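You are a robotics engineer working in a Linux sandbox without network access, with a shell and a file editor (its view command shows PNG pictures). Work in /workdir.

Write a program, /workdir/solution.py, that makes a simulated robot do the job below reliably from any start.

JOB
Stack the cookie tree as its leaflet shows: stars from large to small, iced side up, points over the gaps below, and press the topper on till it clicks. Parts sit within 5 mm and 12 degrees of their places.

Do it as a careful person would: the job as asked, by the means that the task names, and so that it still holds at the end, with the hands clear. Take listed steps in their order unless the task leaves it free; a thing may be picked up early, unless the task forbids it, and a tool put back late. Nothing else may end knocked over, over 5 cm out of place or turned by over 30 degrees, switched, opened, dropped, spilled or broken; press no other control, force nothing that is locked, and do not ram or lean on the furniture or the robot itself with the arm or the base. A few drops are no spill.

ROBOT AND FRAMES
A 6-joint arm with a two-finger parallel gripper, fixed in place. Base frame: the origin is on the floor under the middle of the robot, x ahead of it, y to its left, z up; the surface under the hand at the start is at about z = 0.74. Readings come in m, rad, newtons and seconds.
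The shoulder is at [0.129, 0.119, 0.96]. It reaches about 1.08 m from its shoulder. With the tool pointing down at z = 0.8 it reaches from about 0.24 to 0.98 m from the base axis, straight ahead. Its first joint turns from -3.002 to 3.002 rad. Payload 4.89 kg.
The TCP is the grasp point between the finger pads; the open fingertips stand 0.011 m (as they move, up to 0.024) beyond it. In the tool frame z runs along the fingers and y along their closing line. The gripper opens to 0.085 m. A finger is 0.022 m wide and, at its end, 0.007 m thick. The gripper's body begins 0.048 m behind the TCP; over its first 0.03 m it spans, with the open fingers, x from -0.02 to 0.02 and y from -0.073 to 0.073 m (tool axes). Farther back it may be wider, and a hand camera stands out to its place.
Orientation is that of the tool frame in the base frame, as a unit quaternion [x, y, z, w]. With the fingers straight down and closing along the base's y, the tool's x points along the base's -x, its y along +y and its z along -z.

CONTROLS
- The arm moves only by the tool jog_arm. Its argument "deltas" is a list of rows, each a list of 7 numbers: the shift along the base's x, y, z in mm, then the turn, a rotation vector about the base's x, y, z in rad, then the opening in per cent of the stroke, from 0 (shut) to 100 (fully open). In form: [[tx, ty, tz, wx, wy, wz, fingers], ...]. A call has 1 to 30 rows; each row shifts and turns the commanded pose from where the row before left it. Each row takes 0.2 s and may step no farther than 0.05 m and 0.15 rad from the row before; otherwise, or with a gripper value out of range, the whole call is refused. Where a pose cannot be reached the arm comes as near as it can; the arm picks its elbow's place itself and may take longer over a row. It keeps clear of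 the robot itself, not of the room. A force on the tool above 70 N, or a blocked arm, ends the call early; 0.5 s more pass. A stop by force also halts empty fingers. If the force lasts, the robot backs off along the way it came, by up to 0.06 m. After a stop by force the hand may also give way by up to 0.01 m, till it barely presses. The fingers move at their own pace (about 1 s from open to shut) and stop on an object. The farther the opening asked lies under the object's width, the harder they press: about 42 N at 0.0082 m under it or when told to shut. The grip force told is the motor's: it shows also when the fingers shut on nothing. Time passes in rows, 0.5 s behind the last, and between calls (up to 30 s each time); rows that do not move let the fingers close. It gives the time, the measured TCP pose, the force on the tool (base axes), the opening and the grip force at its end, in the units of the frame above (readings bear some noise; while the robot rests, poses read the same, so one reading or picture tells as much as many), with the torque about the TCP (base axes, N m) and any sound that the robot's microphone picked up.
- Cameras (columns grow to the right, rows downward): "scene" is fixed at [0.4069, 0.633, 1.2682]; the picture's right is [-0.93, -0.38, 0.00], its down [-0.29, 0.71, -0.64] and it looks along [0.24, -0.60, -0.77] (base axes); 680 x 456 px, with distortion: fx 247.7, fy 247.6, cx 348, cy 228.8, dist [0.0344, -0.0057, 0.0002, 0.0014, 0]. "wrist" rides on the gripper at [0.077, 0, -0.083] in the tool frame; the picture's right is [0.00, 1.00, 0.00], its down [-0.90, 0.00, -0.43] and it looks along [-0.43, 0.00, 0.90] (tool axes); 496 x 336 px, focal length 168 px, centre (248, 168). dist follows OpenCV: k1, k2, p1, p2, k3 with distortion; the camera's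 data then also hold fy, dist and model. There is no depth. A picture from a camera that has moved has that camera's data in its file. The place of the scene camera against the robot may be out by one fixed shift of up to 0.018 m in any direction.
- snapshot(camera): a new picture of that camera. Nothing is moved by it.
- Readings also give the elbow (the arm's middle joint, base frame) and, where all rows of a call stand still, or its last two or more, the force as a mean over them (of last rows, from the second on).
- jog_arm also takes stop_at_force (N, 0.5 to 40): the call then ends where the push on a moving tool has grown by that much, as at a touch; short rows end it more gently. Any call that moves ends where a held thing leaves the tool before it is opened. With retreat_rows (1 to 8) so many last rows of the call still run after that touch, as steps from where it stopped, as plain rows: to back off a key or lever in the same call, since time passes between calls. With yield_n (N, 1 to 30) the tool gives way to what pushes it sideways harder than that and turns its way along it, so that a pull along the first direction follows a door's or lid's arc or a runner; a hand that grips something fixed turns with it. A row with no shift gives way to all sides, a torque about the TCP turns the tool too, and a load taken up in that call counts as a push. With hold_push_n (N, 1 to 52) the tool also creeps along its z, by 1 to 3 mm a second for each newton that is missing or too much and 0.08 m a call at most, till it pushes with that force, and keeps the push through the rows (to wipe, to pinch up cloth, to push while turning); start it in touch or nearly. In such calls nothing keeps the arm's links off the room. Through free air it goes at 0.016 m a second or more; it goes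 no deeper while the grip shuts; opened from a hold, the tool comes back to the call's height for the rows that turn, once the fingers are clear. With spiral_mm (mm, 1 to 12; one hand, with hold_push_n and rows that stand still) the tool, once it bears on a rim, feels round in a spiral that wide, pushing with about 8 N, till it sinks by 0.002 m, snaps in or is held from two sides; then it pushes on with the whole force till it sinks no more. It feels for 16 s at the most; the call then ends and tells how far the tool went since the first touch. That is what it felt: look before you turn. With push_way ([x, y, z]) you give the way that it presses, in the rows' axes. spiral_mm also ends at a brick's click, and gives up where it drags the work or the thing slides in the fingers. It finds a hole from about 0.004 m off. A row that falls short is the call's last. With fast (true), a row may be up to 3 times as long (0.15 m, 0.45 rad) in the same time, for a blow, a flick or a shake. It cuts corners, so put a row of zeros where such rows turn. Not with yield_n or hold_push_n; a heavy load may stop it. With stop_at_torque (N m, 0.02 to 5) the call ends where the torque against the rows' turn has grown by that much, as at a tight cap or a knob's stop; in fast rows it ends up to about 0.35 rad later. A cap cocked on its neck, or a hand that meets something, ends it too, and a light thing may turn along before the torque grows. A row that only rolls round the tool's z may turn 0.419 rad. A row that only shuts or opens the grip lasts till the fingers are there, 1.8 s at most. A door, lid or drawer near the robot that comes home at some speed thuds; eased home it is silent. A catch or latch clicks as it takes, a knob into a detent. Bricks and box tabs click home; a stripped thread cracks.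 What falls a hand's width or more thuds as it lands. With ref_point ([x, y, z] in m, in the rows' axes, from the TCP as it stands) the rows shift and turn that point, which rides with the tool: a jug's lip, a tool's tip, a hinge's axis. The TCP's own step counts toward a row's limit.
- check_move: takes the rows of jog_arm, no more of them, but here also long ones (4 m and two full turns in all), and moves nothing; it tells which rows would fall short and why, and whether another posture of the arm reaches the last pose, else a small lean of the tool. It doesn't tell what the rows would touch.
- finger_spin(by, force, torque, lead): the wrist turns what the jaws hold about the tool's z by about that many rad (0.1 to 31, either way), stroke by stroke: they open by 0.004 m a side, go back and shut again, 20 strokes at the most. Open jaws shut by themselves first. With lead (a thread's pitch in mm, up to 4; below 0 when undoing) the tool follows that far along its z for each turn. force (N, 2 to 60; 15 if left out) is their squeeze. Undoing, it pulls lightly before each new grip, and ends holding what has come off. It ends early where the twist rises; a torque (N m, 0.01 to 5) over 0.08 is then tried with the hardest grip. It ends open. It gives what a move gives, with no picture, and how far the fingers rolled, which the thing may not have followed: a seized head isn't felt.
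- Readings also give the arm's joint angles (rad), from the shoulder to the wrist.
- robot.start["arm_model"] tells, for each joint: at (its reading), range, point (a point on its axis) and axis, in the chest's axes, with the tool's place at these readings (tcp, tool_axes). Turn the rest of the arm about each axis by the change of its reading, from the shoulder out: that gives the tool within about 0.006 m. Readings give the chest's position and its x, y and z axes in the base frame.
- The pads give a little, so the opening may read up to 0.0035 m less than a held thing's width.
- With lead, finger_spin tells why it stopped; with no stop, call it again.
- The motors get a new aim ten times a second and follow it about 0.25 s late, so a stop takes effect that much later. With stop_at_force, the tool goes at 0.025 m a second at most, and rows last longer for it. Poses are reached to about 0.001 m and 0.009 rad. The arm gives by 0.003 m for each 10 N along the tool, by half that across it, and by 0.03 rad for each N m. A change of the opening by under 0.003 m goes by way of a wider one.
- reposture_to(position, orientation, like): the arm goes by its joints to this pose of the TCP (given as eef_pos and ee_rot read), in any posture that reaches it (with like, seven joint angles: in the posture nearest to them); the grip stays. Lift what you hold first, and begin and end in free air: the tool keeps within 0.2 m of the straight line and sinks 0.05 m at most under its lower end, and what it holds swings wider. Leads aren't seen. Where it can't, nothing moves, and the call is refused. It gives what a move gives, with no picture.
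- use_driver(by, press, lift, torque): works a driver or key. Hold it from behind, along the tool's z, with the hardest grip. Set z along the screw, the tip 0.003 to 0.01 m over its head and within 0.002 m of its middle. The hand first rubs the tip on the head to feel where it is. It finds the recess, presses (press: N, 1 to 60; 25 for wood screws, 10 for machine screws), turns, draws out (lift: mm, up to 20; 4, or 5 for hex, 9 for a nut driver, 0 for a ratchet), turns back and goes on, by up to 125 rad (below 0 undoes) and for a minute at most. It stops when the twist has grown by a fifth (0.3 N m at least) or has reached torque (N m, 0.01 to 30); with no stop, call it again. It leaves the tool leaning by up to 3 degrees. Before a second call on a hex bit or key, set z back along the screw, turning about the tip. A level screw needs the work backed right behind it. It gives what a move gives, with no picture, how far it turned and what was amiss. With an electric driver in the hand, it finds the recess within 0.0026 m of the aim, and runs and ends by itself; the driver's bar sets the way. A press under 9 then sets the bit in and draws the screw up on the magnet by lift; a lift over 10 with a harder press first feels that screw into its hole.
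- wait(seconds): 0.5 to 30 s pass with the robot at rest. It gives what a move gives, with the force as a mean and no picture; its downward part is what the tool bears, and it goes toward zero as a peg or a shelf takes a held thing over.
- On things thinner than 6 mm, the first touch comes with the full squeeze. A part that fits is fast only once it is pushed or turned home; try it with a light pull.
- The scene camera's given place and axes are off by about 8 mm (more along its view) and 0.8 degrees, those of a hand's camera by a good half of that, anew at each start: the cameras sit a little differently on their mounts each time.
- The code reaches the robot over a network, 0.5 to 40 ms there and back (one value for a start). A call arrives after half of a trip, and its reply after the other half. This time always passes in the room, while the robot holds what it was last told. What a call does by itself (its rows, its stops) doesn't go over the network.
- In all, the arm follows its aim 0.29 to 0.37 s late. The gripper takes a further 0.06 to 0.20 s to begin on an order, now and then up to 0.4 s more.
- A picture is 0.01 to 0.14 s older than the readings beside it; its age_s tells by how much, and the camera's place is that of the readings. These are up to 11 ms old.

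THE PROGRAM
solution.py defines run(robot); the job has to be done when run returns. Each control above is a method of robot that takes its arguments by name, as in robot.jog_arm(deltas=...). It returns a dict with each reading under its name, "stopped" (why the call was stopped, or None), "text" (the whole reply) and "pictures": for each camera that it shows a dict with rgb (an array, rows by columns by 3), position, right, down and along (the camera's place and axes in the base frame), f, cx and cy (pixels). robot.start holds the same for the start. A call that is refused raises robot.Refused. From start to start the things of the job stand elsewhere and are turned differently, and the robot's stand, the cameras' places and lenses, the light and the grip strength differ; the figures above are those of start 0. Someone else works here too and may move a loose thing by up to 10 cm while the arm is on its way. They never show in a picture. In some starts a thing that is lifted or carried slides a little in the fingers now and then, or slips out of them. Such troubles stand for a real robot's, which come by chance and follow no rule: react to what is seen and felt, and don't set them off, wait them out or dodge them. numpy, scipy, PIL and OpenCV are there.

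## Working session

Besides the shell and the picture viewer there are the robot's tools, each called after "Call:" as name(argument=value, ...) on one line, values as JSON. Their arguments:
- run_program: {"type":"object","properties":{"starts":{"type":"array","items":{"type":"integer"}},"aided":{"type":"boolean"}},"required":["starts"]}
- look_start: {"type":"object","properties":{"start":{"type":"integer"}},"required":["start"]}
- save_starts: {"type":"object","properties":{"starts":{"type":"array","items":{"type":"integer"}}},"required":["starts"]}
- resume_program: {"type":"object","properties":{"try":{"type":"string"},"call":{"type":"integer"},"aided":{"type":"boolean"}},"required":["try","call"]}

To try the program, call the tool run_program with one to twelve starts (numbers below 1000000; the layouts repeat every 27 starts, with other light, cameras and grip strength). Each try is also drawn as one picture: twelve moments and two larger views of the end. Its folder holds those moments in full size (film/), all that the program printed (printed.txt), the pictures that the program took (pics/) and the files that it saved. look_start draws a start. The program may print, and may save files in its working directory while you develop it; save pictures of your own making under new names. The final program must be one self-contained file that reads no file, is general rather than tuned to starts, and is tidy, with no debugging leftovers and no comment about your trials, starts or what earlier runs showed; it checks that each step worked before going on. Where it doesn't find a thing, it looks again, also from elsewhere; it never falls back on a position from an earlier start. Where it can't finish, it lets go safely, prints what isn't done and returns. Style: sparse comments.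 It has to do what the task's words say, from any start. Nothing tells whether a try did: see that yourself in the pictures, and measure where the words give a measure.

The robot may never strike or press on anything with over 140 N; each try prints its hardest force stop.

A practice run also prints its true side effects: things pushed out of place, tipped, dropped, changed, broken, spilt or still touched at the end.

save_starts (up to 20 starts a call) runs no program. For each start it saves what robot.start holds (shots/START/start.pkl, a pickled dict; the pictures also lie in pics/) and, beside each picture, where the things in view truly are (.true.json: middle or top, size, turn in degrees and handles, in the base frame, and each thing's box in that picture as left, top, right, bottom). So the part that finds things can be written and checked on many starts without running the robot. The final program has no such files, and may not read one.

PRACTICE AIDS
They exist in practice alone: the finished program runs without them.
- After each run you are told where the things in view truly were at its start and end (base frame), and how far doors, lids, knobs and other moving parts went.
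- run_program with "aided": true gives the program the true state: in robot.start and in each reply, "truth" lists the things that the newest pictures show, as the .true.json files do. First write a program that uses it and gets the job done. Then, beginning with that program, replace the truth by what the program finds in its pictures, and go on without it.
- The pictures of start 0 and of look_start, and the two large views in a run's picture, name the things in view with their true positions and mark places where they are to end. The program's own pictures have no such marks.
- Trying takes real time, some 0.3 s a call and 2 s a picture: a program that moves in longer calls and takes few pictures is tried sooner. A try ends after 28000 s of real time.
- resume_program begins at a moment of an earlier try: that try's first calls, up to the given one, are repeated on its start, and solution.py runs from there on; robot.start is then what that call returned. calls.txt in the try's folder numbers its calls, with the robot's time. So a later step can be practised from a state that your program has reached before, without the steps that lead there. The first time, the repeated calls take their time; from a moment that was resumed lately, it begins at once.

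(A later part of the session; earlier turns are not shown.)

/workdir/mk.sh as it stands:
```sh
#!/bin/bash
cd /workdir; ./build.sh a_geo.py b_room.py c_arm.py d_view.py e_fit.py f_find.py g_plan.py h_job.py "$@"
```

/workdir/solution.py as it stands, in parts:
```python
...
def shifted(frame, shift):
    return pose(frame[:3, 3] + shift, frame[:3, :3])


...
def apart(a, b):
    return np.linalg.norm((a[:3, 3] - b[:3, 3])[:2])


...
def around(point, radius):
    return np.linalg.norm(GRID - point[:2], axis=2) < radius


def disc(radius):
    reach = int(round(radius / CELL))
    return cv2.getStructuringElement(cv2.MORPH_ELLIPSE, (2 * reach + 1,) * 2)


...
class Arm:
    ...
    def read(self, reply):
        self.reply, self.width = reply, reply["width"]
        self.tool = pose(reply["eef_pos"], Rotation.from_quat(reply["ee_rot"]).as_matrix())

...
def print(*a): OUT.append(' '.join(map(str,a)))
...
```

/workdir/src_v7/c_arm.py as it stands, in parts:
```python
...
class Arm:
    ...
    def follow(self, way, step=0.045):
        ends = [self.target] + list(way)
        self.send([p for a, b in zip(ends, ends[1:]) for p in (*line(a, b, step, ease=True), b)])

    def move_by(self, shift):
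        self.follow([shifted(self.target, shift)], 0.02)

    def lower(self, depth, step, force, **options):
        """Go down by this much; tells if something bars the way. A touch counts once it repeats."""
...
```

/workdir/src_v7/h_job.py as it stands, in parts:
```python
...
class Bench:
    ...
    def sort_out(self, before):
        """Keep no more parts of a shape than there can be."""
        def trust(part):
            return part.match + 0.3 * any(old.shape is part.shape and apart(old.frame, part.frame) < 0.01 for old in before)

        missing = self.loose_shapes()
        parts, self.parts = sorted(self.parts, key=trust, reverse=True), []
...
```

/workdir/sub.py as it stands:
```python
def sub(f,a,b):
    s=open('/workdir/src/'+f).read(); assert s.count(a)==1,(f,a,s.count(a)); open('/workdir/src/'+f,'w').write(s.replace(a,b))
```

```bash
cd /workdir; ./mk.sh; wc -l solution.py; cat src/a_geo.py src/b_room.py
```

```text
1876 solution.py
"""Stack the cookie tree: a ring and a star in turn, large to small, then the topper."""
import contextlib
import copy
import itertools
from collections import namedtuple

import cv2
import numpy as np
from scipy.spatial.transform import Rotation

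TABLE = 0.74
BOARD_THICK, LEAFLET_WIDTH = 0.008, 0.42
BASE_RADIUS, BASE_THICK = 0.075, 0.021
ROD_RADIUS, ROD_TOP = 0.0042, 0.2193
RING_RADIUS, RING_THICK, HOLE_RADIUS = 0.012, 0.011, 0.005
STAR_RADII = [0.057 - 0.005 * k for k in range(8)]
STAR_THICK, STAR_TIP = 0.012, 0.0024
SOCKET_RADIUS, SOCKET_HEIGHT = 0.0102, 0.017
PLATE_RADIUS, PLATE_THICK, TOPPER_HEIGHT = 0.017, 0.0086, 0.0463

STROKE = 0.0853
PAD = 0.011
SHOULDER = np.array([0.06, 0.0, 0.96])
UP = np.array([0.0, 0.0, 1.0])
DOWN = np.diag([-1.0, 1.0, -1.0])


class Setback(Exception):
    """A step went wrong and may be tried again."""


class NoWay(Setback):
    """The hand cannot get there."""


class GiveUp(Exception):
    """The job cannot be finished."""


# ---------------------------------------------------------------- poses

def pose(position=(0, 0, 0), rotation=None):
    result = np.eye(4)
    result[:3, 3] = position
    if rotation is not None:
        result[:3, :3] = rotation
    return result


def spin(axis, degrees):
    return Rotation.from_euler(axis, degrees, degrees=True).as_matrix()


def aim(heading, tilt):
    """Tool axes with the fingers leaning towards heading and the camera behind them."""
    return spin("ZY", [heading, -tilt]) @ DOWN


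def twist(six):
    return pose(six[:3], Rotation.from_rotvec(six[3:]).as_matrix())


def shifted(frame, shift):
    return pose(frame[:3, 3] + shift, frame[:3, :3])


def inverse(frame):
    return pose(-frame[:3, :3].T @ frame[:3, 3], frame[:3, :3].T)


def difference(a, b):
    step = inverse(a) @ b
    return np.r_[step[:3, 3], Rotation.from_matrix(step[:3, :3]).as_rotvec()]


def carry(frame, points):
    return points @ np.swapaxes(frame[..., :3, :3], -1, -2) + frame[..., None, :3, 3]


def unit(vectors):
    return vectors / (np.linalg.norm(vectors, axis=-1, keepdims=True) + 1e-12)


def wrap(degrees, period=360.0):
    return (degrees + period / 2) % period - period / 2


def level(heading):
    return np.array([np.cos(np.radians(heading)), np.sin(np.radians(heading)), 0.0])


def yaw_of(frame):
    return np.degrees(np.arctan2(frame[1, 0], frame[0, 0]))


def lean_of(frame):
    return np.degrees(np.arccos(np.clip(frame[2, 2], -1, 1)))


def bearing(point):
    return np.degrees(np.arctan2(point[1], point[0] - SHOULDER[0]))


def apart(a, b):
    return np.linalg.norm((a[:3, 3] - b[:3, 3])[:2])


def wrist_of(tools):
    """The wrist of each tool pose, its distance from the first joint's axis, and that joint's angle."""
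    wrist = tools[..., :3, 3] - 0.242 * tools[..., :3, 2]
    x, y, _ = (wrist - SHOULDER).T
    span = np.hypot(x, y)
    return wrist, span, np.arctan2(y, x) - np.arcsin(0.134 / np.maximum(span, 0.14))


def tool_angles(frame):
    angles = Rotation.from_matrix(frame[:3, :3] @ DOWN).as_euler("ZYX", degrees=True)
    outward = np.degrees(wrist_of(frame)[2])
    angles[0] = outward + wrap(angles[0] - outward)
    return angles


def line(start, end, step, turn=7.0, ease=False):
    """Tool poses from start (left out) to end; the wrist never turns through its limit."""
    a, b = tool_angles(start), tool_angles(end)
    length = max(np.linalg.norm(end[:3, 3] - start[:3, 3]) / step, np.abs(b - a).sum() / turn)
    count = int(length * (1.3 if ease else 1.0)) + 1
    share = np.arange(1, count + 1)[:, None] / count
    if ease:
        share = 0.4 * share + 0.6 * share ** 2 * (3 - 2 * share)
    poses = np.tile(np.eye(4), (count, 1, 1))
    poses[:, :3, :3] = spin("ZYX", a + share * (b - a)) @ DOWN
    poses[:, :3, 3] = start[:3, 3] + share * (end[:3, 3] - start[:3, 3])
    return poses


# ---------------------------------------------------------------- shapes

def circle(radius, z, count=32):
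    angle = np.arange(count) * 2 * np.pi / count
    return np.c_[radius * np.cos(angle), radius * np.sin(angle), np.full(count, z)]


def prism(outline, shift):
    return np.vstack([outline, outline + shift])


def corners(box):
    return np.array(list(itertools.product(*box)))


def star_outline(radius, valley, tip, points=6):
    half = np.pi / points
    point = np.array([[valley * np.cos(half), -valley * np.sin(half), 0],
                      [radius, -tip, 0], [radius, tip, 0]])
    return np.vstack([point @ spin("z", k * 360 / points).T for k in range(points)])


def star_pieces(outline, shift):
    points = [np.roll(outline, -k, axis=0)[:4] for k in range(0, len(outline), 3)]
    return [prism(flat, shift) for flat in points + [outline[::3]]]


class Shape:
    """Convex pieces and closed surface lines, each with the kind of edge it shows."""

    def __init__(self, kind, radius, height, pieces, lines=()):
        self.kind, self.radius, self.height = kind, radius, height
        self.pieces, self.lines = pieces, lines
        self.points = np.vstack([piece for piece, _ in pieces])


def star_shape(radius):
    outline = star_outline(radius - 0.0004, max(0.46 * radius, 0.014), STAR_TIP)
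    pieces = [(piece, "warm") for piece in star_pieces(outline, STAR_THICK * UP)]
    icing = 0.837 * outline + (STAR_THICK + 0.0002) * UP
    holes = [(circle(HOLE_RADIUS, z, 16), "hole") for z in (0, STAR_THICK)]
    return Shape("star", radius, STAR_THICK, pieces, [(icing, "icing")] + holes)


def ring_shape():
    rim = circle(RING_RADIUS, 0)
    lines = [(rim + z * UP, "any") for z in (0, RING_THICK)]
    lines += [(circle(HOLE_RADIUS, z, 16), "hole") for z in (0.0015, RING_THICK - 0.0015)]
    return Shape("ring", RING_RADIUS, RING_THICK, [(prism(rim, RING_THICK * UP), "any")], lines)


def topper_shape():
    socket = prism(circle(SOCKET_RADIUS, 0), SOCKET_HEIGHT * UP)
    outline = star_outline(PLATE_RADIUS, 0.0088, 0.0003, 5) @ spin("y", -90).T
    outline += [PLATE_THICK / -2, 0, TOPPER_HEIGHT - PLATE_RADIUS]
    pieces = [socket] + star_pieces(outline, [PLATE_THICK, 0, 0])
    return Shape("topper", PLATE_RADIUS, TOPPER_HEIGHT, [(piece, "warm") for piece in pieces])


def stand_shape(covered=0.0):
    """The stand, with its rod hidden up to the given height over the base."""
    rod = np.vstack([circle(ROD_RADIUS, BASE_THICK + covered), circle(ROD_RADIUS, ROD_TOP - 0.0015),
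                     circle(0.0025, ROD_TOP)])
    return Shape("stand", BASE_RADIUS, ROD_TOP, [(rod, "warm")], [(circle(BASE_RADIUS, BASE_THICK, 64), "any")])


STARS = [star_shape(radius) for radius in STAR_RADII]
RING, TOPPER, STAND = ring_shape(), topper_shape(), stand_shape()
ORDER = [shape for star in STARS for shape in (RING, star)] + [TOPPER]


class Thing:
    """A shape whose frame stands in the middle of its underside; match is the share of its edges seen."""

    def __init__(self, shape, frame, match=0.0):
        self.shape, self.frame, self.match = shape, frame, match

    @property
    def middle(self):
        return self.frame[:3, 3] + self.frame[:3, 2] * self.shape.height / 2

    @property
    def points(self):
        return carry(self.frame, self.shape.points)

    def flipped(self):
        return Thing(self.shape, self.frame @ flip(self.shape.height), self.match)


def flip(height):
    return pose(height * UP, spin("x", 180))


def ranked(things):
    return sorted(things, key=lambda thing: -thing.match)


def fingertip(opening):
    """How far the fingertips stand beyond the TCP; they swing on an arc."""
    return np.sqrt(0.05706 ** 2 - (opening / 2 - 0.0052) ** 2) - 0.0323


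def hand_boxes(opening):
    """Boxes in the tool frame; the first four are the fingers."""
    tip, y = fingertip(opening), opening / 2
    finger = [((-PAD, PAD), (y, y + 0.0075), (tip - 0.037, tip)),
              ((-PAD, PAD), (y, y + 0.014), (tip - 0.037, tip - 0.008))]
    knuckle = [((-0.02, 0.02), (y - 0.004, y + 0.031), (-0.07, tip - 0.033))]
    body = [((-0.02, 0.02), (-0.04, 0.04), (-0.09, -0.048)),
            ((-0.02, 0.02), (-0.068, 0.068), (-0.115, -0.065)),
            ((-0.039, 0.039), (-0.039, 0.039), (-0.2, -0.092)),
            ((-0.057, -0.03), (-0.023, 0.023), (-0.125, -0.082)),
            ((0.062, 0.104), (-0.018, 0.018), (-0.122, -0.086)),
            ((0.035, 0.07), (-0.01, 0.01), (-0.135, -0.105))]

    def both(boxes):
        return boxes + [(xs, (-ys[1], -ys[0]), zs) for xs, ys, zs in boxes]

    return np.array(both(finger) + both(knuckle) + body)


def box_skin(box, spacing):
    axes = [np.linspace(low, high, int((high - low) / spacing) + 2) for low, high in box]
    grid = np.stack(np.meshgrid(*axes), -1).reshape(-1, 3)
    return grid[((grid == box[:, 0]) | (grid == box[:, 1])).any(1)]


def arm_links(tools):
    """Whether each tool pose is in easy reach, and the links as (end, end, radius)."""
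    wrist, span, swing = wrist_of(tools)
    out = np.c_[np.cos(swing), np.sin(swing), 0 * swing]
    side = np.cross(UP, out)
    back = np.cross(side, tools[:, :3, 2])
    knee = wrist + 0.1 * unit(back)
    ahead, rise = ((knee - SHOULDER) * out).sum(1), knee[:, 2] - SHOULDER[2]
    stretch = np.hypot(ahead, rise)
    slope = np.arctan2(rise, ahead) + np.arccos(
        np.clip((0.425 ** 2 - 0.392 ** 2 + stretch ** 2) / (0.85 * stretch), -1, 1))
    elbow = SHOULDER + 0.425 * (out * np.cos(slope)[:, None] + UP * np.sin(slope)[:, None])
    roll = (tools[:, :3, 1] * side).sum(1)
    easy = ((stretch < 0.811) & (ahead > 0.16) & (span > 0.27) & (roll > -0.96)
            & (np.linalg.norm(back, axis=1) > 0.4))
    links = [(SHOULDER + 0.138 * side, elbow + 0.138 * side, 0.06),
             (elbow, elbow + 0.14 * side, 0.065),
             (elbow + 0.007 * side, knee - 0.127 * side, 0.06),
             (knee - 0.147 * side, knee, 0.056), (knee, wrist, 0.056)]
    return easy, links


# ---------------------------------------------------------------- free space

CELL = 0.002
GRID_X, GRID_Y = np.arange(0.1, 1.3, CELL), np.arange(-0.8, 1.0, CELL)
GRID = np.stack(np.meshgrid(GRID_X, GRID_Y, indexing="ij"), -1)


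def cell_of(points):
    index = np.rint((points[..., :2] - GRID[0, 0]) / CELL).astype(int)
    return np.clip(index[..., 0], 0, len(GRID_X) - 1), np.clip(index[..., 1], 0, len(GRID_Y) - 1)


def around(point, radius):
    return np.linalg.norm(GRID - point[:2], axis=2) < radius


def disc(radius):
    reach = int(round(radius / CELL))
    return cv2.getStructuringElement(cv2.MORPH_ELLIPSE, (2 * reach + 1,) * 2)


def paint(image, points, value):
    """Fill the outline of a convex piece into a map of the table."""
    cells = (points[:, 1::-1] - GRID[0, 0, ::-1]) / CELL
    cv2.fillConvexPoly(image, cv2.convexHull(np.rint(cells * 16).astype(np.int32)), value, shift=4)


class Space:
    """A height map of what stands on the table, and the rod."""

    def __init__(self, ground, things=(), stand=None):
        height = ground.copy()
        pieces = [carry(thing.frame, piece) for thing in things for piece, _ in thing.shape.pieces]
        self.rod = None
        if stand is not None:
            pieces.append(carry(stand.frame, STAND.lines[0][0]))
            self.rod = stand.frame[:3, 3] + np.linspace(BASE_THICK, ROD_TOP, 41)[:, None] * UP
        layer = np.zeros_like(height)
        for piece in sorted(pieces, key=lambda piece: piece[:, 2].max()):
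            paint(layer, piece, float(piece[:, 2].max()))
        self.height = np.maximum(height, layer)
        self.grown = {}

    def under(self, points, margin):
        if margin not in self.grown:
            kernel = disc(margin) if margin < 0.02 else np.ones(disc(margin).shape, np.uint8)
            self.grown[margin] = cv2.dilate(self.height, kernel)
        return self.grown[margin][cell_of(points)]

    def above(self, tools, points, margin, gap):
        points = carry(tools, points)
        return (points[..., 2] - self.under(points, margin)).min(1) > gap

    def arm_free(self, tools, slack):
        free, links = arm_links(tools)
        for a, b, radius in links:
            spine = a[:, None] + np.linspace(0, 1, 6)[:, None] * (b - a)[:, None]
            free &= (spine[..., 2] - self.under(spine, 0.05)).min(1) > radius
            if self.rod is not None:
                to_rod, axis = self.rod[::4] - a[:, None], (b - a)[:, None]
                share = np.clip((to_rod * axis).sum(2) / (axis ** 2).sum(2), 0, 1)
                distance = np.linalg.norm(to_rod - share[..., None] * axis, axis=2).min(1)
                free &= distance > radius + 0.012 + slack
        return free

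    def rod_gap(self, tools, boxes):
        if self.rod is None:
            return np.ones(len(tools))
        rod = ((self.rod - tools[:, None, :3, 3]) @ tools[:, :3, :3])[:, :, None]
        outside = np.maximum(np.maximum(boxes[..., 0] - rod, rod - boxes[..., 1]), 0)
        return np.linalg.norm(outside, axis=3).min((1, 2)) - ROD_RADIUS

    def free(self, tools, opening, load=None, margin=0.002, gap=0.0, threaded=False):
        """Which tool poses keep arm, hand and load (a Thing in the tool frame) off everything."""
        tools = np.reshape(tools, (-1, 4, 4))
        free = self.arm_free(tools, gap)
        tools, boxes = tools[free], hand_boxes(opening)
        if not len(tools):
            return free
        fingers = np.vstack([box_skin(box, 0.005) for box in boxes[:4]])
        body = np.vstack([box_skin(box, 0.02) for box in boxes[4:]])
        clear = self.above(tools, fingers, margin, gap) & self.above(tools, body, 0.01, gap + 0.002)
        clear &= self.rod_gap(tools, boxes[6 * threaded:]) > 0.004 + gap
        if load is not None:
            clear &= self.above(tools, carry(load.frame, load.shape.points), 0.01, gap)
            extent = np.c_[load.shape.points.min(0), load.shape.points.max(0)]
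            clear &= self.rod_gap(tools @ load.frame, extent[None]) > 0.004 + gap
        free[free] = clear
        return free

    def route(self, start, goal, opening, load=None):
        """Corner poses of a free way from start to goal, or None."""
        def passable(a, b):
            poses = line(a, b, 0.01, 4.0)
            from_ends = np.min([np.linalg.norm(poses[:, :3, 3] - end[:3, 3], axis=1)
                                for end in (start, goal)], axis=0)
            far = from_ends > 0.04
            leaving = ((np.linalg.norm(poses[:, :3, 3] - start[:3, 3], axis=1) < 0.04)
                       & (np.linalg.norm(poses[:, :3, :3] - start[:3, :3], axis=(1, 2)) < 0.3))
            near = ~far & ~(leaving & hemmed_in & (b[2, 3] > a[2, 3] + 0.02))
            return (self.free(poses[far], opening, load, 0.01, 0.01).all()
                    and self.free(poses[near], opening, load, 0.004, 0.001).all())

        def exits(end):
            inward = -level(bearing(end[:3, 3]))
            upright = aim(tool_angles(end)[0], 15)
            for height in (end[2, 3] + 0.04, 0.9, 1.02, 1.08):
                for pull, rotation in itertools.product((0, 0.06, 0.15, -0.06), (end[:3, :3], upright)):
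                    if height >= end[2, 3]:
                        yield pose(end[:3, 3] + (height - end[2, 3]) * UP + pull * inward, rotation)

        def length(way):
            return sum(np.linalg.norm(b[:3, 3] - a[:3, 3]) + 0.03 for a, b in zip(way, way[1:]))

        hemmed_in = not self.free(start, opening, load, 0.004, 0.001)[0]
        if passable(start, goal):
            return [goal]
        firsts = [start] + [p for p in exits(start) if passable(start, p)]
        lasts = [goal] + [p for p in exits(goal) if passable(p, goal)]
        ways = sorted(([start, a, b, goal] for a in firsts for b in lasts), key=length)
        hub = pose((0.55, 0.15, 1.06), aim(10, 10))
        for middle in ([], [hub]):
            for _, a, b, _ in ways[:: 1 + len(ways) // 150]:
                way = [a] + middle + [b]
                if all(passable(p, q) for p, q in zip(way, way[1:])):
                    return [p for p in way if p is not start and p is not goal] + [goal]
        return None
```

```bash
cd /workdir; cat src/d_view.py src/e_fit.py src/f_find.py
```

```text
# ---------------------------------------------------------------- pictures

MOUNT = pose((0.077, 0, -0.083), spin("ZX", [90, -25.5]))


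def sample(image, pixels):
    flat = pixels.reshape(-1, 2)
    padded = np.vstack([flat, np.zeros((-len(flat) % 1024, 2))]).astype(np.float32)
    values = cv2.remap(image, padded.reshape(-1, 1024, 2), None, cv2.INTER_LINEAR)
    return values.reshape(-1, *image.shape[2:])[:len(flat)].reshape(pixels.shape[:-1] + image.shape[2:])


def warmth(rgb):
    return (rgb[..., 0] - rgb[..., 2]) / (rgb.sum(-1) + 0.1)


class Eye:
    """What all pictures share: colour balance, how keen edges look, and the camera's seat on its mount."""

    def __init__(self, picture, tool):
        self.offset = (tool @ MOUNT)[:3, 3] - picture["position"]
        rgb = picture["rgb"].reshape(-1, 3) / 255.0
        rgb = rgb[(rgb.min(1) > 0.2) & (rgb.max(1) < 0.9)]
        self.gain = 1 / np.median(rgb / rgb.mean(1, keepdims=True), axis=0)
        self.seat, self.keen = np.eye(4), 1.0


class View:
    def __init__(self, eye, picture, opening, load=None):
        self.eye, self.load = eye, load
        axes = np.c_[picture["right"], picture["down"], picture["along"]]
        self.told = pose(picture["position"] + eye.offset, Rotation.from_matrix(axes).as_matrix())
        self.focal, self.centre = picture["f"], np.array([picture["cx"], picture["cy"]]) - 0.5
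        self.rgb = (picture["rgb"] * eye.gain / 255).astype(np.float32)
        self.clear = np.ones(self.rgb.shape[:2], np.float32)
        for box in hand_boxes(opening)[:7]:
            self.hide(carry(self.told @ inverse(MOUNT), corners(box)))
        self.clear[:2] = self.clear[-2:] = self.clear[:, :2] = self.clear[:, -2:] = 0

    @property
    def camera(self):
        return self.told @ self.eye.seat

    def project(self, points):
        local = (points - self.camera[:3, 3]) @ self.camera[:3, :3]
        return self.focal * local[..., :2] / np.maximum(local[..., 2:], 0.004) + self.centre

    def hide(self, points):
        hull = cv2.convexHull(np.rint(self.project(points)).astype(np.int32))
        cv2.fillConvexPoly(self.clear, hull, 0)
        cv2.polylines(self.clear, [hull], True, 0, 7)

    def without(self, things):
        """This view with what these things and the held part cover left out."""
        view = copy.copy(self)
        view.clear = self.clear.copy()
        for thing in filter(None, [self.load, *things]):
            for piece, _ in thing.shape.pieces:
                view.hide(carry(thing.frame, piece))
        return view

    def sharpness(self, points):
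        """Pixels per millimetre on a level surface at these points; 0 where they don't show."""
        sight = self.camera[:3, 3] - points
        distance = np.linalg.norm(sight, axis=-1)
        shown = (sample(self.clear, self.project(points)) > 0.99) & (sight @ self.camera[:3, 2] < 0)
        return shown * np.sqrt(np.maximum(sight[..., 2], 0) / distance) * self.focal / distance / 1000


def chart(views, height, area=GRID[..., 0] > 0):
    """A map of the table at this height, from the sharpest views with the least glare."""
    left, top, width, depth = cv2.boundingRect(cv2.dilate(area.astype(np.uint8), np.ones((41, 41))))
    window = np.s_[top:top + depth, left:left + width]
    points = np.dstack([GRID, np.broadcast_to(height, area.shape)])[window].astype(np.float32)
    total, (weights, sharpest) = np.zeros((*area.shape, 3)), np.zeros((2, *area.shape))
    for view in views:
        rgb, sharpness = sample(view.rgb, view.project(points)), view.sharpness(points)
        glare = cv2.blur(rgb.min(2), (25, 25))
        weight = (sharpness / np.maximum(glare, 0.45)) ** 6
        weight *= cv2.erode(cv2.blur((sharpness > 0).astype(np.float32), (9, 9)), disc(0.006))
        total[window] += weight[..., None] * rgb
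        weights[window] += weight
        sharpest[window] = np.maximum(sharpest[window], sharpness * (weight > 0))
    return (total / (weights[..., None] + 1e-20)).astype(np.float32), sharpest


def best_views(views, points, count):
    rated = sorted(((view.sharpness(np.atleast_2d(points)).mean(), k) for k, view in enumerate(views)), reverse=True)
    return [views[k] for sharpness, k in rated[:count] if sharpness > 0.4 * rated[0][0]]


# ---------------------------------------------------------------- fitting shapes to pictures

EDGE_KINDS = ["warm", "icing", "hole", "any"]
FREE = np.array([0.02, 0.02, 0.02, 0.5, 0.5, 0.5])
LOOSE = np.array([0.01, 0.01, 0.004, 0.2, 0.2, 0.3])
ON_ROD = np.array([0.001, 0.001, 0.004, 0.03, 0.03, 0.3])
TURNING = np.array([0.0007, 0.0007, 0.001, 0.01, 0.01, 0.1])
SINKING = np.array([0.0003, 0.0003, 0.004, 0.01, 0.01, 0.02])
HINGED = np.array([0.0003, 0.0003, 0.004, 0.01, 0.15, 0.02])
FLAT = np.array([0.02, 0.02, 1e-5, 1e-4, 1e-4, 0.5])


def outward(pixels):
    step = np.roll(pixels, -1, axis=0) - pixels
    sense = np.sign((pixels[:, 0] * step[:, 1] - pixels[:, 1] * step[:, 0]).sum())
    return sense * unit(step[:, ::-1] * [1, -1]), np.linalg.norm(step, axis=1)


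def edges_of(thing, view):
    """Points (in the thing's frame) where edges should show, their normals and kinds."""
    loops, hulls = [], []
    for piece, kind in thing.shape.pieces:
        pixels = view.project(carry(thing.frame, piece))
        order = cv2.convexHull(pixels.astype(np.float32), returnPoints=False)[:, 0]
        loops.append((piece[order], pixels[order], kind))
    eye_level = (inverse(thing.frame) @ view.camera)[2, 3]
    loops += [(loop, view.project(carry(thing.frame, loop)), kind)
              for loop, kind in thing.shape.lines if (eye_level - loop[0, 2]) * np.sign(loop[0, 2] - 0.005) > 0.01]
    found = []
    for number, (loop, pixels, kind) in enumerate(loops):
        normals, lengths = outward(pixels)
        is_hull = number < len(thing.shape.pieces)
        if is_hull:
            hulls.append((normals, (normals * pixels).sum(1)))
        ends = np.cumsum(lengths)
        spacing = max(2.0, ends[-1] / 250)
        along = np.arange(spacing / 2, ends[-1], spacing)
        side = np.searchsorted(ends, along)
        share = ((ends[side] - along) / lengths[side])[:, None]
        points = share * loop[side] + (1 - share) * loop[(side + 1) % len(loop)]
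        found.append(np.c_[points, normals[side], np.tile([EDGE_KINDS.index(kind), is_hull], (len(side), 1))])
    found = np.vstack(found)
    pixels = view.project(carry(thing.frame, found[:, :3]))
    shown = sample(view.clear, pixels) > 0.99
    for normals, limits in hulls:
        shown &= (found[:, 6] == 0) | (((pixels + 1.5 * found[:, 3:5]) @ normals.T > limits).any(1))
    return found[shown, :3], found[shown, 3:5], found[shown, 5].astype(int)


def seek(view, pixels, normals, kinds, reach):
    """How far along its normal each edge really lies, and how plain it is."""
    pitch = max(0.5, reach / 8)
    steps = pitch * np.arange(-round(reach / pitch) - 3, round(reach / pitch) + 4)
    rgb = sample(view.rgb, pixels[:, None] + steps[:, None] * normals[:, None])
    light, warm, pale = rgb.mean(2), warmth(rgb), rgb[..., 2]
    local = light[:, 3:-1] + light[:, 1:-3] + 0.2
    responses = np.stack([
        (warm[:, 1:-3] - warm[:, 3:-1]) / 0.08,
        (pale[:, 2:-2] - np.maximum(pale[:, :-4], pale[:, 4:])) / local / 0.04,
        (light[:, 3:-1] - light[:, 1:-3]) / local / 0.1,
        np.linalg.norm(rgb[:, 3:-1] - rgb[:, 1:-3], axis=2) / local / 0.12])
    rows, steps = np.arange(len(pixels)), steps[2:-2]
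    response = responses[kinds, rows]
    before, here, after = response[:, :-2], response[:, 1:-1], response[:, 2:]
    merit = np.sqrt(np.maximum(here, 0)) * np.exp(-0.5 * (steps[1:-1] / reach) ** 2)
    merit *= (here >= before) & (here >= after)
    best = merit.argmax(1)
    before, here, after = before[rows, best], here[rows, best], after[rows, best]
    peak = np.clip(0.5 * (before - after) / np.minimum(before - 2 * here + after, -1e-6), -0.5, 0.5)
    return steps[1:-1][best] + pitch * peak, np.clip(here, 0, 1) * (merit[rows, best] > 0)


def equations(thing, views, reach):
    """Normal equations for a twist of the thing and of the camera's seat, and the match per view."""
    matrix, vector, matches = np.zeros((12, 12)), np.zeros(12), []
    for view in views:
        points, normals, kinds = edges_of(thing, view)
        if len(points) < 8:
            continue
        relative = inverse(view.camera) @ thing.frame
        local = carry(relative, points)
        scale = view.focal / 1000 / max(np.median(local[:, 2]), 0.03)
        span = max(1.5, reach * scale)
        miss, plain = seek(view, view.project(carry(thing.frame, points)), normals, kinds, span)
        slope = np.c_[normals, -(normals * local[:, :2]).sum(1) / local[:, 2]] * view.focal / local[:, 2:]
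        own = slope @ relative[:3, :3]
        rows = np.c_[own, np.cross(points, own), -slope, -np.cross(local, slope)]
        weight = plain / (1 + (miss / (0.35 * span)) ** 2) ** 1.5
        matrix += rows.T @ (rows * weight[:, None])
        vector += rows.T @ (miss * weight)
        matches.append((len(points), (plain * np.exp(-(miss / max(0.8, 0.6 * scale)) ** 2)).mean() / view.eye.keen))
    return matrix, vector, np.reshape(matches, (-1, 2))


def fit(thing, views, slack=FREE, reaches=(4, 3, 2, 2, 1, 1), pivot=np.eye(4)):
    """The thing moved to where the views show it.

    Slack tells how freely it moves along and about the pivot's axes. Each round looks for
    the edges within its reach, in millimetres.
    """
    axes = pivot[:3, :3]
    basis = np.block([[axes, np.cross(pivot[:3, 3], axes.T).T], [np.zeros((3, 3)), axes]])
    moved = Thing(thing.shape, thing.frame)
    for reach in reaches:
        matrix, vector, matches = equations(moved, views, reach)
        pull = difference(moved.frame @ pivot, thing.frame @ pivot) / slack ** 2
        step = np.linalg.solve(basis.T @ matrix[:6, :6] @ basis + np.diag(slack ** -2.0), vector[:6] @ basis + pull)
        moved.frame = moved.frame @ pivot @ twist(step) @ inverse(pivot)
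    moved.match = (matches[:, 0] @ matches[:, 1]) / max(matches[:, 0].sum(), 1)
    return moved


def calibrate(eye, sightings, reaches):
    """Find the camera's seat from (thing, views, slack); the things are moved along."""
    firsts = [thing.frame for thing, _, _ in sightings]
    spread = np.array([0.004] * 3 + [0.008] * 3)
    for reach in reaches:
        matrix, vector = np.diag(spread ** -2.0), difference(eye.seat, np.eye(4)) / spread ** 2
        parts = []
        for (thing, views, slack), first in zip(sightings, firsts):
            full, right, _ = equations(thing, views, reach)
            own = np.linalg.inv(full[:6, :6] + np.diag(slack ** -2.0))
            pull = right[:6] + difference(thing.frame, first) / slack ** 2
            matrix += full[6:, 6:] - full[6:, :6] @ own @ full[:6, 6:]
            vector += right[6:] - full[6:, :6] @ own @ pull
            parts.append((own @ pull, own @ full[:6, 6:]))
        step = np.linalg.solve(matrix, vector)
        eye.seat = eye.seat @ twist(step)
        for (thing, _, _), (alone, coupling) in zip(sightings, parts):
            thing.frame = thing.frame @ twist(alone - coupling @ step)


# ---------------------------------------------------------------- finding things

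YELLOW = 0.63


def peaks(score, least, spacing, most):
    score = score.copy()
    for _ in range(most):
        cell = np.unravel_index(score.argmax(), score.shape)
        if score[cell] < least:
            break
        yield cell
        cv2.circle(score, (int(cell[1]), int(cell[0])), int(spacing / CELL), float("-inf"), -1)


def band_mean(image, inner, outer):
    reach = int(outer / CELL) + 1
    radius = np.hypot(*np.ogrid[-reach:reach + 1, -reach:reach + 1]) * CELL
    kernel = np.clip(np.minimum(radius - inner, outer - radius) / CELL + 0.5, 0, 1)
    return cv2.filter2D(image.astype(np.float32), -1, kernel / kernel.sum())


def hue(rgb):
    """Among warm colours: 0 for red, 1 for yellow."""
    return (rgb[..., 1] - rgb[..., 2]) / np.maximum(rgb[..., 0] - rgb[..., 2], 0.01)


def opened(mask, kernel):
    return cv2.morphologyEx(mask.astype(np.uint8), cv2.MORPH_OPEN, kernel)


def fit_around(stand, views):
    """The best fit from here and from all round, since the base's lower edge looks like its upper one."""
    guesses = [stand] + [Thing(stand.shape, shifted(stand.frame, 0.01 * level(way))) for way in range(0, 360, 60)]
    return ranked(fit(guess, views, FLAT, (6, 4, 3, 2, 1, 1)) for guess in guesses)[0]


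def find_stand(views, shape):
    """The stand is a green disc with a rod."""
    rgb, sharpest = chart(views, TABLE + BASE_THICK)
    green = (rgb[..., 1] - np.maximum(rgb[..., 0], rgb[..., 2] - 0.01)) / (rgb.sum(2) + 0.1)
    green = np.clip(green / 0.012, 0, 1) * (sharpest > 0.15)
    score = band_mean(green, 0, BASE_RADIUS) - 0.5 * band_mean(green, BASE_RADIUS + 0.01, BASE_RADIUS + 0.03)
    fits = [fit_around(fit(Thing(shape, pose((*GRID[cell], TABLE))), views, FLAT, (16, 12, 8)), views)
            for cell in peaks(score, 0.3, 0.1, 3)]
    return next((stand for stand in ranked(fits) if stand.match > 0.2), None)


def find_surface(views):
    """Height map of the table with its blue boards."""
    rgb, sharpest = chart(views, TABLE + BOARD_THICK)
    blue = (warmth(rgb) < -0.1) & (sharpest > 0.15)
    if blue.any():
        blue &= rgb[..., 2] - rgb[..., 0] > 0.5 * np.median((rgb[..., 2] - rgb[..., 0])[blue])
    surface = np.full(blue.shape, TABLE, np.float32)
    for contour in cv2.findContours(opened(blue, disc(0.012)), cv2.RETR_EXTERNAL, cv2.CHAIN_APPROX_NONE)[0]:
        if cv2.contourArea(contour) * CELL ** 2 > 0.02:
            box = cv2.boxPoints(cv2.minAreaRect(contour))
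            paint(surface, GRID[0, 0] + CELL * box[:, ::-1], TABLE + BOARD_THICK)
    return surface


def find_leaflet(views, stand):
    """Height map of the leaflet, which leans back from a long pale edge behind the stand."""
    rgb, sharpest = chart(views, TABLE)
    light = np.log(rgb.min(2) + 0.02)
    ahead, aside = (GRID - stand.frame[:2, 3]).transpose(2, 0, 1)
    plain = cv2.erode(((np.abs(warmth(rgb)) < 0.1) & (sharpest > 0.1)).astype(np.uint8), disc(0.006))
    step = np.clip(np.roll(light, -2, axis=0) - np.roll(light, 2, axis=0), -0.1, 0.25) * plain
    behind_stand = (ahead > 0.09) & (ahead < 0.48) & (np.abs(aside) < 0.2)
    half = int(LEAFLET_WIDTH / 2 / CELL)
    edges = []
    for rise in range(-16, 17):
        kernel = cv2.line(np.zeros((33, 2 * half + 1), np.float32), (0, 16 - rise), (2 * half, 16 + rise), 1)
        score = cv2.filter2D(step, -1, kernel / kernel.sum()) * behind_stand
        edges += [(score[cell], rise / half, *GRID[cell]) for cell in peaks(score, 0.06, 0.1, 1)]
    if not edges:
        return np.full(light.shape, TABLE, np.float32)
    _, slope, x, y = max(edges)
    depth = GRID[..., 0] - x - slope * (GRID[..., 1] - y)
    inside = (depth > -0.003) & (np.abs(GRID[..., 1] - y) < LEAFLET_WIDTH / 2 + 0.015)
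    return (TABLE + inside * np.clip(1.5 * depth, 0.008, 0.28)).astype(np.float32)


def leanings(frame, height, angle):
    """The frame raised a little and tipped about its middle in six directions."""
    middle = pose(height / 2 * UP)
    tips = [twist(np.r_[0.002 * UP, np.radians(angle) * level(heading)]) for heading in range(0, 360, 60)]
    return [frame @ middle @ tip @ inverse(middle) for tip in tips]


def best_fit(guesses, views, keep=3):
    """Try all guesses briefly, and the best of them in full."""
    rough = ranked(fit(guess, views, LOOSE, (7, 5, 3)) for guess in guesses)
    return ranked(fit(thing, views, LOOSE) for thing in rough[:keep])[0]


def best_size(star, views):
    """Go through the next sizes for as long as they match better."""
    first = STARS.index(star.shape)
    for shapes in (STARS[first + 1:], STARS[:first][::-1]):
        for shape in shapes:
            other = fit(Thing(shape, star.frame), views, LOOSE)
            if other.match <= star.match:
                break
            star = other
    return star


def bare_dough(shape, z):
    return circle(max(0.009, 0.3 * shape.radius), z)


def icing(star, views):
    """How plainly the star's top shows its white line, and its dots: below 0 if not, 0 if it is not seen closely."""
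    radius, outline = star.shape.radius, star.shape.lines[0][0]
    marks = [np.vstack([share * outline + (1 - share) * np.roll(outline, 1, axis=0) for share in (0.2, 0.5, 0.8)]),
             circle(np.clip(0.0183, 0.61 * radius, 0.75 * radius), STAR_THICK, 6),
             bare_dough(star.shape, STAR_THICK)]
    score = np.zeros(2)
    for view in views:
        sight = view.camera[:3, 3] - star.middle
        weight = max(unit(sight) @ star.frame[:3, 2] - 0.2, 0) * max(0.24 - np.linalg.norm(sight), 0)
        on_line, on_dots, on_dough = (colours_at(carry(star.frame, points), [view]) for points in marks)
        if weight and min(len(on_line), len(on_dots), len(on_dough)) > 1:
            white = 0.7 * np.median(warmth(on_dough)) - np.median(warmth(on_line))
            red = 0.88 * np.median(on_dough @ [0, 1, -1]) - np.median(on_dots @ [0, 1, -1])
            score += weight * len(on_dots) * np.array([white, red])
    return score


def size_and_side(star, views):
    """Both are told by the icing; a star that shows none keeps the size that it was taken for."""
    plain = []
    for side in (star, star.flipped()):
        side = fit(side, views, LOOSE)
        sized = best_size(side, views)
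        score = icing(sized, views).min()
        if score > 0:
            return sized
        plain.append((score, side))
    return max(plain, key=lambda pair: pair[0])[1]


def star_template(shape, yaw):
    mask = np.zeros((4 * 71, 4 * 71), np.uint8)
    for piece, _ in shape.pieces:
        cells = 4 * (piece @ spin("z", yaw).T)[:, 1::-1] / CELL + 141.5
        cv2.fillConvexPoly(mask, cv2.convexHull(np.rint(cells).astype(np.int32)), 1)
    inside = cv2.resize(mask.astype(np.float32), (71, 71), interpolation=cv2.INTER_AREA)
    around = cv2.dilate(inside, disc(0.012)) - cv2.dilate(inside, disc(0.002))
    return inside / inside.sum() - around / around.sum()


STAR_TEMPLATES = [[(yaw, star_template(shape, yaw)) for yaw in range(0, 60, 6)] for shape in STARS]


def star_guesses(rgb, surface, cell):
    brown = np.clip(warmth(rgb) / 0.05 - 1, 0, 1).astype(np.float32)
    patch = cv2.getRectSubPix(brown, (101, 101), (float(cell[1]), float(cell[0])))
    rated = []
    for shape, templates in zip(STARS, STAR_TEMPLATES):
        scores = np.array([cv2.matchTemplate(patch, template, cv2.TM_CCORR) for _, template in templates])
        turn, row, column = np.unravel_index(scores.argmax(), scores.shape)
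        spot = GRID[cell] + CELL * np.array([row - 15, column - 15])
        frame = pose((*spot, surface[cell_of(spot)]), spin("z", templates[turn][0]))
        rated.append((scores.max(), Thing(shape, frame)))
    return [thing for score, thing in sorted(rated, key=lambda pair: -pair[0])[:2] if score > 0.4]


def topper_guesses(spot):
    upright = [pose(spot, spin("z", yaw)) for yaw in range(0, 180, 30)]
    lying = [pose(spot + height * UP, spin("ZYZ", [yaw, lean, roll])) @ pose(-0.019 * UP)
             for yaw in range(0, 360, 20) for height, lean, roll in ((0.0097, 101, 0), (0.0133, 80, 90))]
    on_head = [pose(spot + 0.0138 * UP, spin("ZX", [yaw, 144])) @ pose((PLATE_RADIUS - TOPPER_HEIGHT) * UP)
               for yaw in range(0, 360, 30)]
    return [Thing(TOPPER, frame) for frame in upright + lying + on_head]


def rim_guesses(spot):
    frames = [pose(spot + RING_RADIUS * UP, spin("ZY", [heading, 90])) for heading in range(0, 180, 30)]
    return [Thing(RING, frame @ pose(-RING_THICK / 2 * UP)) for frame in frames]


def settle_on(guesses, views):
    """The best fit near these guesses, also leaning as on the edge of a board."""
    thing = best_fit(guesses, views)
    if thing.match < (0.75 if thing.shape is RING else 0.6) and thing.shape is not TOPPER:
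        leaning = [Thing(guess.shape, frame) for guess in guesses for frame in
                   leanings(guess.frame, guess.shape.height, 30 if guess.shape is RING else 9)]
        thing = best_fit([thing] + leaning, views)
    return thing


def colours_at(points, views):
    """The colour of each of these points, as a median over the views that show it."""
    pixels = [view.project(points) for view in views]
    rgb = np.array([sample(view.rgb, where) for view, where in zip(views, pixels)])
    hidden = np.array([sample(view.clear, where) < 0.99 for view, where in zip(views, pixels)])
    median = np.ma.median(np.ma.array(rgb, mask=hidden[..., None].repeat(3, 2)), axis=0)
    return median.filled(0)[~hidden.all(0)]


def is_white(ring, views):
    """Whether the upper side of a ring is colourless, and lighter than the ground or its hole."""
    ground = colours_at(ring.middle + circle(0.021, -0.006, 12), views).min(1)
    top = colours_at(carry(ring.frame, circle(0.0085, RING_THICK, 12)), views)
    hole = colours_at(carry(ring.frame, circle(0.0015, RING_THICK - 0.002, 4)), views)
    on_rim = lean_of(ring.frame) > 60
    if on_rim:
        tread = carry(ring.frame, circle(RING_RADIUS, RING_THICK / 2, 48))
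        top = colours_at(tread[tread[:, 2].argsort()[-8:]], views)
    if len(top) < 3 or len(hole) < 1 or len(ground) < 3 + 3 * on_rim or np.mean(np.abs(warmth(top)) < 0.07) < 0.7:
        return False
    light = np.percentile(top.mean(1), 30)
    if on_rim:
        return light > 1.1 * np.percentile(ground, 85) and ring.match > 0.5
    return (light > 1.1 * np.median(ground) and light + ring.match > 1) or light > max(0.55, 1.5 * hole.mean())


def ring_shows(seat, views):
    """Whether the place of a ring on the rod is colourless, and lighter than what it would lie on."""
    top = colours_at(carry(seat, circle(0.0085, RING_THICK)), views)
    below = colours_at(carry(seat, circle(0.02, 0)), views)
    return (min(len(top), len(below)) > 4 and np.mean(np.abs(warmth(top)) < 0.07) > 0.6
            and np.median(top[:, 2]) > 1.4 * np.median(below[:, 2]))


def is_real(thing, views, strictness=0.0):
    """Whether a fitted shape has enough of its edges, and the right colour all over."""
    shape = thing.shape
    if not views or thing.match < {"star": 0.25, "ring": 0.42, "topper": 0.33}[shape.kind] + strictness:
        return False
    if shape is RING:
        return is_white(thing, views)
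    inner = bare_dough(shape, STAR_THICK * (1 + thing.frame[2, 2]) / 2)
    if shape is TOPPER:
        inner = np.vstack([0.55 * piece + 0.45 * piece.mean(0) for piece, _ in shape.pieces])
    rgb = colours_at(carry(thing.frame, inner), views)
    if len(rgb) < 10 or np.mean(warmth(rgb) > 0.07) < 0.85:
        return False
    return (np.median(hue(rgb)) > YELLOW) == (shape is TOPPER)


def find_parts(views, surface, area, known):
    """Stars, rings and the topper that lie on this surface in this area, other than the known things."""
    smooth = cv2.GaussianBlur(surface, (0, 0), 4)
    rgb, sharpest = chart(views, smooth + STAR_THICK, area)
    area = (area & (sharpest > 0.25)).astype(np.uint8)
    found = []

    def consider(guesses):
        nearest = best_views(views, guesses[0].middle, 4) if guesses else []
        if nearest:
            thing = settle_on(guesses, nearest)
            if thing.shape in STARS:
                thing = best_size(thing, nearest)
                if icing(thing, nearest)[0] < 0:
                    return
            if is_real(thing, nearest) and all(
                    np.linalg.norm(thing.middle - other.middle) > 0.015 for other in known + found):
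                found.append(thing)
                paint(area, thing.points, 0)

    for thing in known:
        if thing.middle[2] > surface[cell_of(thing.middle)]:
            paint(area, thing.points, 0)
    warm, yellow = warmth(rgb) > 0.1, hue(rgb) > YELLOW
    for cell in peaks(band_mean(warm * ~yellow * area, 0.005, 0.015), 0.5, 0.02, 40):
        if area[cell]:
            consider(star_guesses(rgb, smooth, cell))
    pale = rgb.min(2)
    rim = band_mean(pale, 0.006, 0.011)
    score = (2 * rim - band_mean(pale, -1, 0.004) - band_mean(pale, 0.014, 0.019)) / (rim + 0.1)
    white = (np.abs(band_mean(warmth(rgb), 0.006, 0.011)) < 0.08) & (rim > 0.3)
    for cell in peaks(score * area * white, 0.15, 0.018, 16):
        consider([Thing(RING, pose((*GRID[cell], smooth[cell])))])
    if sum(thing.shape is RING for thing in known + found) < len(STARS):
        rgb = chart(views, smooth + 0.022, area)[0]
        white = np.abs(band_mean(warmth(rgb), -1, 0.006)) < 0.08
        score = (band_mean(rgb.min(2), -1, 0.006) - band_mean(rgb.min(2), 0.02, 0.026)) / (rim + 0.1)
        for cell in peaks(score * area * white, 0.2, 0.025, 5):
            consider(rim_guesses(np.append(GRID[cell], smooth[cell])))
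    if not any(thing.shape is TOPPER for thing in known):
        blobs = cv2.morphologyEx((yellow & warm).astype(np.uint8), cv2.MORPH_CLOSE, disc(0.004))
        count, labels, sizes, _ = cv2.connectedComponentsWithStats(blobs)
        for k in range(1, count):
            blob = (labels == k) & (area > 0)
            if blob.sum() * CELL ** 2 > 0.0002 and sizes[k, 2:4].max() * CELL < 0.1:
                spot = GRID[blob].mean(0)
                consider(topper_guesses(np.append(spot, smooth[cell_of(spot)])))
    return found


def unexplained(view, shape, known):
    """A picture that is 1 where the shape's colour shows, -1 where it doesn't and 0 on known things."""
    rgb = cv2.GaussianBlur(view.rgb, (0, 0), 0.7)
    coloured = np.clip(warmth(rgb) / 0.03 - 3, -1, 1)
    coloured[(hue(rgb) > YELLOW) != (shape is TOPPER)] = -1
    coloured = cv2.morphologyEx(coloured, cv2.MORPH_CLOSE, np.ones((3, 3)))
    return cv2.GaussianBlur(coloured * view.without(known).clear, (0, 0), 1)


def find_tumbled(shape, views, area, known):
    """A star or the topper in any pose: first where its colour is left over, then how it fills that place."""
    pictures = [unexplained(view, shape, known) for view in views]

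    def filled(points):
        return sum(sample(picture, view.project(points)) for picture, view in zip(pictures, views))

    places = []
    for height in np.arange(TABLE + 0.008, TABLE + ROD_TOP, 0.01):
        score = np.zeros(area[::3, ::3].shape, np.float32)
        spots = GRID[::3, ::3][area[::3, ::3]]
        score[area[::3, ::3]] = np.maximum(filled(np.c_[spots, np.full(len(spots), height)]), 0) ** 2
        score = cv2.GaussianBlur(score, (0, 0), 1.5)
        cell = np.unravel_index(score.argmax(), score.shape)
        places.append((score[cell], *GRID[::3, ::3][cell], height))
    place = np.array(max(places)[1:])

    centre = shape.height / 2 * UP
    inner = np.vstack([0.85 * piece[::len(piece) // 16 + 1] + 0.15 * piece.mean(0) for piece, _ in shape.pieces]) - centre
    random = np.random.default_rng(0)
    turns = Rotation.from_quat(random.normal(size=(4000, 4))).as_matrix()
    middles = place + random.normal(0, 0.25 * shape.radius, (4000, 3))
    for spread in (0.25, 0.18, 0.12, 0.08, 0.05, 0.03, 0.02):
        points = inner @ turns.transpose(0, 2, 1) + middles[:, None]
        score = filled(points).mean(1) - 100 * np.maximum(TABLE - points[..., 2].min(1), 0)
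        best = np.argsort(-score)[:50]
        guesses = [Thing(shape, pose(middles[k] - turns[k] @ centre, turns[k])) for k in best[::5]]
        turns = Rotation.from_rotvec(random.normal(0, spread, (2000, 3))).as_matrix() @ turns[best].repeat(40, 0)
        middles = middles[best].repeat(40, 0) + random.normal(0, 0.6 * spread * shape.radius, (2000, 3))
    return guesses
```

```bash
cd /workdir; python3 - <<'E'
import ast,re,collections
src=open('solution.py').read(); t=ast.parse(src)
names=[n.name for n in ast.walk(t) if isinstance(n,(ast.FunctionDef,ast.ClassDef))]
for n in t.body:
    if isinstance(n,ast.Assign):
        names+=[x.id for tg in n.targets for x in ast.walk(tg) if isinstance(x,ast.Name)]
print('unused:',[n for n in names if len(re.findall(r'\b'+n+r'\b',src))<2])
attrs=collections.Counter(n.attr for n in ast.walk(t) if isinstance(n,ast.Attribute) and isinstance(n.ctx,ast.Load))
print('write-only:',{n.attr for n in ast.walk(t) if isinstance(n,ast.Attribute) and isinstance(n.ctx,ast.Store) and not attrs[n.attr]})
print('long:',[(i+1,len(l)) for i,l in enumerate(src.split('\n')) if len(l)>120])
print([l for l in src.split('\n') if re.search(r'truth|open\(|pickle|print\(|start \d',l)])
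E
python3 -m pyflakes solution.py 2>&1 | head
```

```text
unused: ['run', 'move_by']
write-only: set()
long: [(1035, 122), (1335, 124)]
['                print(f"Trying again: {why}.")', '        print(f"Not done: {why}. Not on the tree: {left}.")']
python3.13: No module named pyflakes
```

```bash
cd /workdir; sed -n '1035p;1335p' solution.py; python3 - <<'E'
from sub import sub
sub('c_arm.py','''    def move_by(self, shift):
        self.follow([shifted(self.target, shift)], 0.02)

''','')
sub('f_find.py','''    around = cv2.dilate(inside, disc(0.012)) - cv2.dilate(inside, disc(0.002))
    return inside / inside.sum() - around / around.sum()''','''    border = cv2.dilate(inside, disc(0.012)) - cv2.dilate(inside, disc(0.002))
    return inside / inside.sum() - border / border.sum()''')
sub('f_find.py','''    inner = np.vstack([0.85 * piece[::len(piece) // 16 + 1] + 0.15 * piece.mean(0) for piece, _ in shape.pieces]) - centre
''','''    inner = np.vstack([0.85 * piece[::len(piece) // 16 + 1] + 0.15 * piece.mean(0) - centre
                       for piece, _ in shape.pieces])
''')
sub('h_job.py','''        def trust(part):
            return part.match + 0.3 * any(old.shape is part.shape and apart(old.frame, part.frame) < 0.01 for old in before)
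''','''        def trust(part):
            seen_before = any(old.shape is part.shape and apart(old.frame, part.frame) < 0.01 for old in before)
            return part.match + 0.3 * seen_before
''')
E
./mk.sh; awk 'length>120' solution.py; python3 -c "import solution; print('ok')"; md5sum solution.py; rm -rf src_v7; cp -r src src_v7
```

```text
    inner = np.vstack([0.85 * piece[::len(piece) // 16 + 1] + 0.15 * piece.mean(0) for piece, _ in shape.pieces]) - centre
            return part.match + 0.3 * any(old.shape is part.shape and apart(old.frame, part.frame) < 0.01 for old in before)
ok
4a2f1fc64c5d86a196d0c6b4cb7da406  solution.py
```

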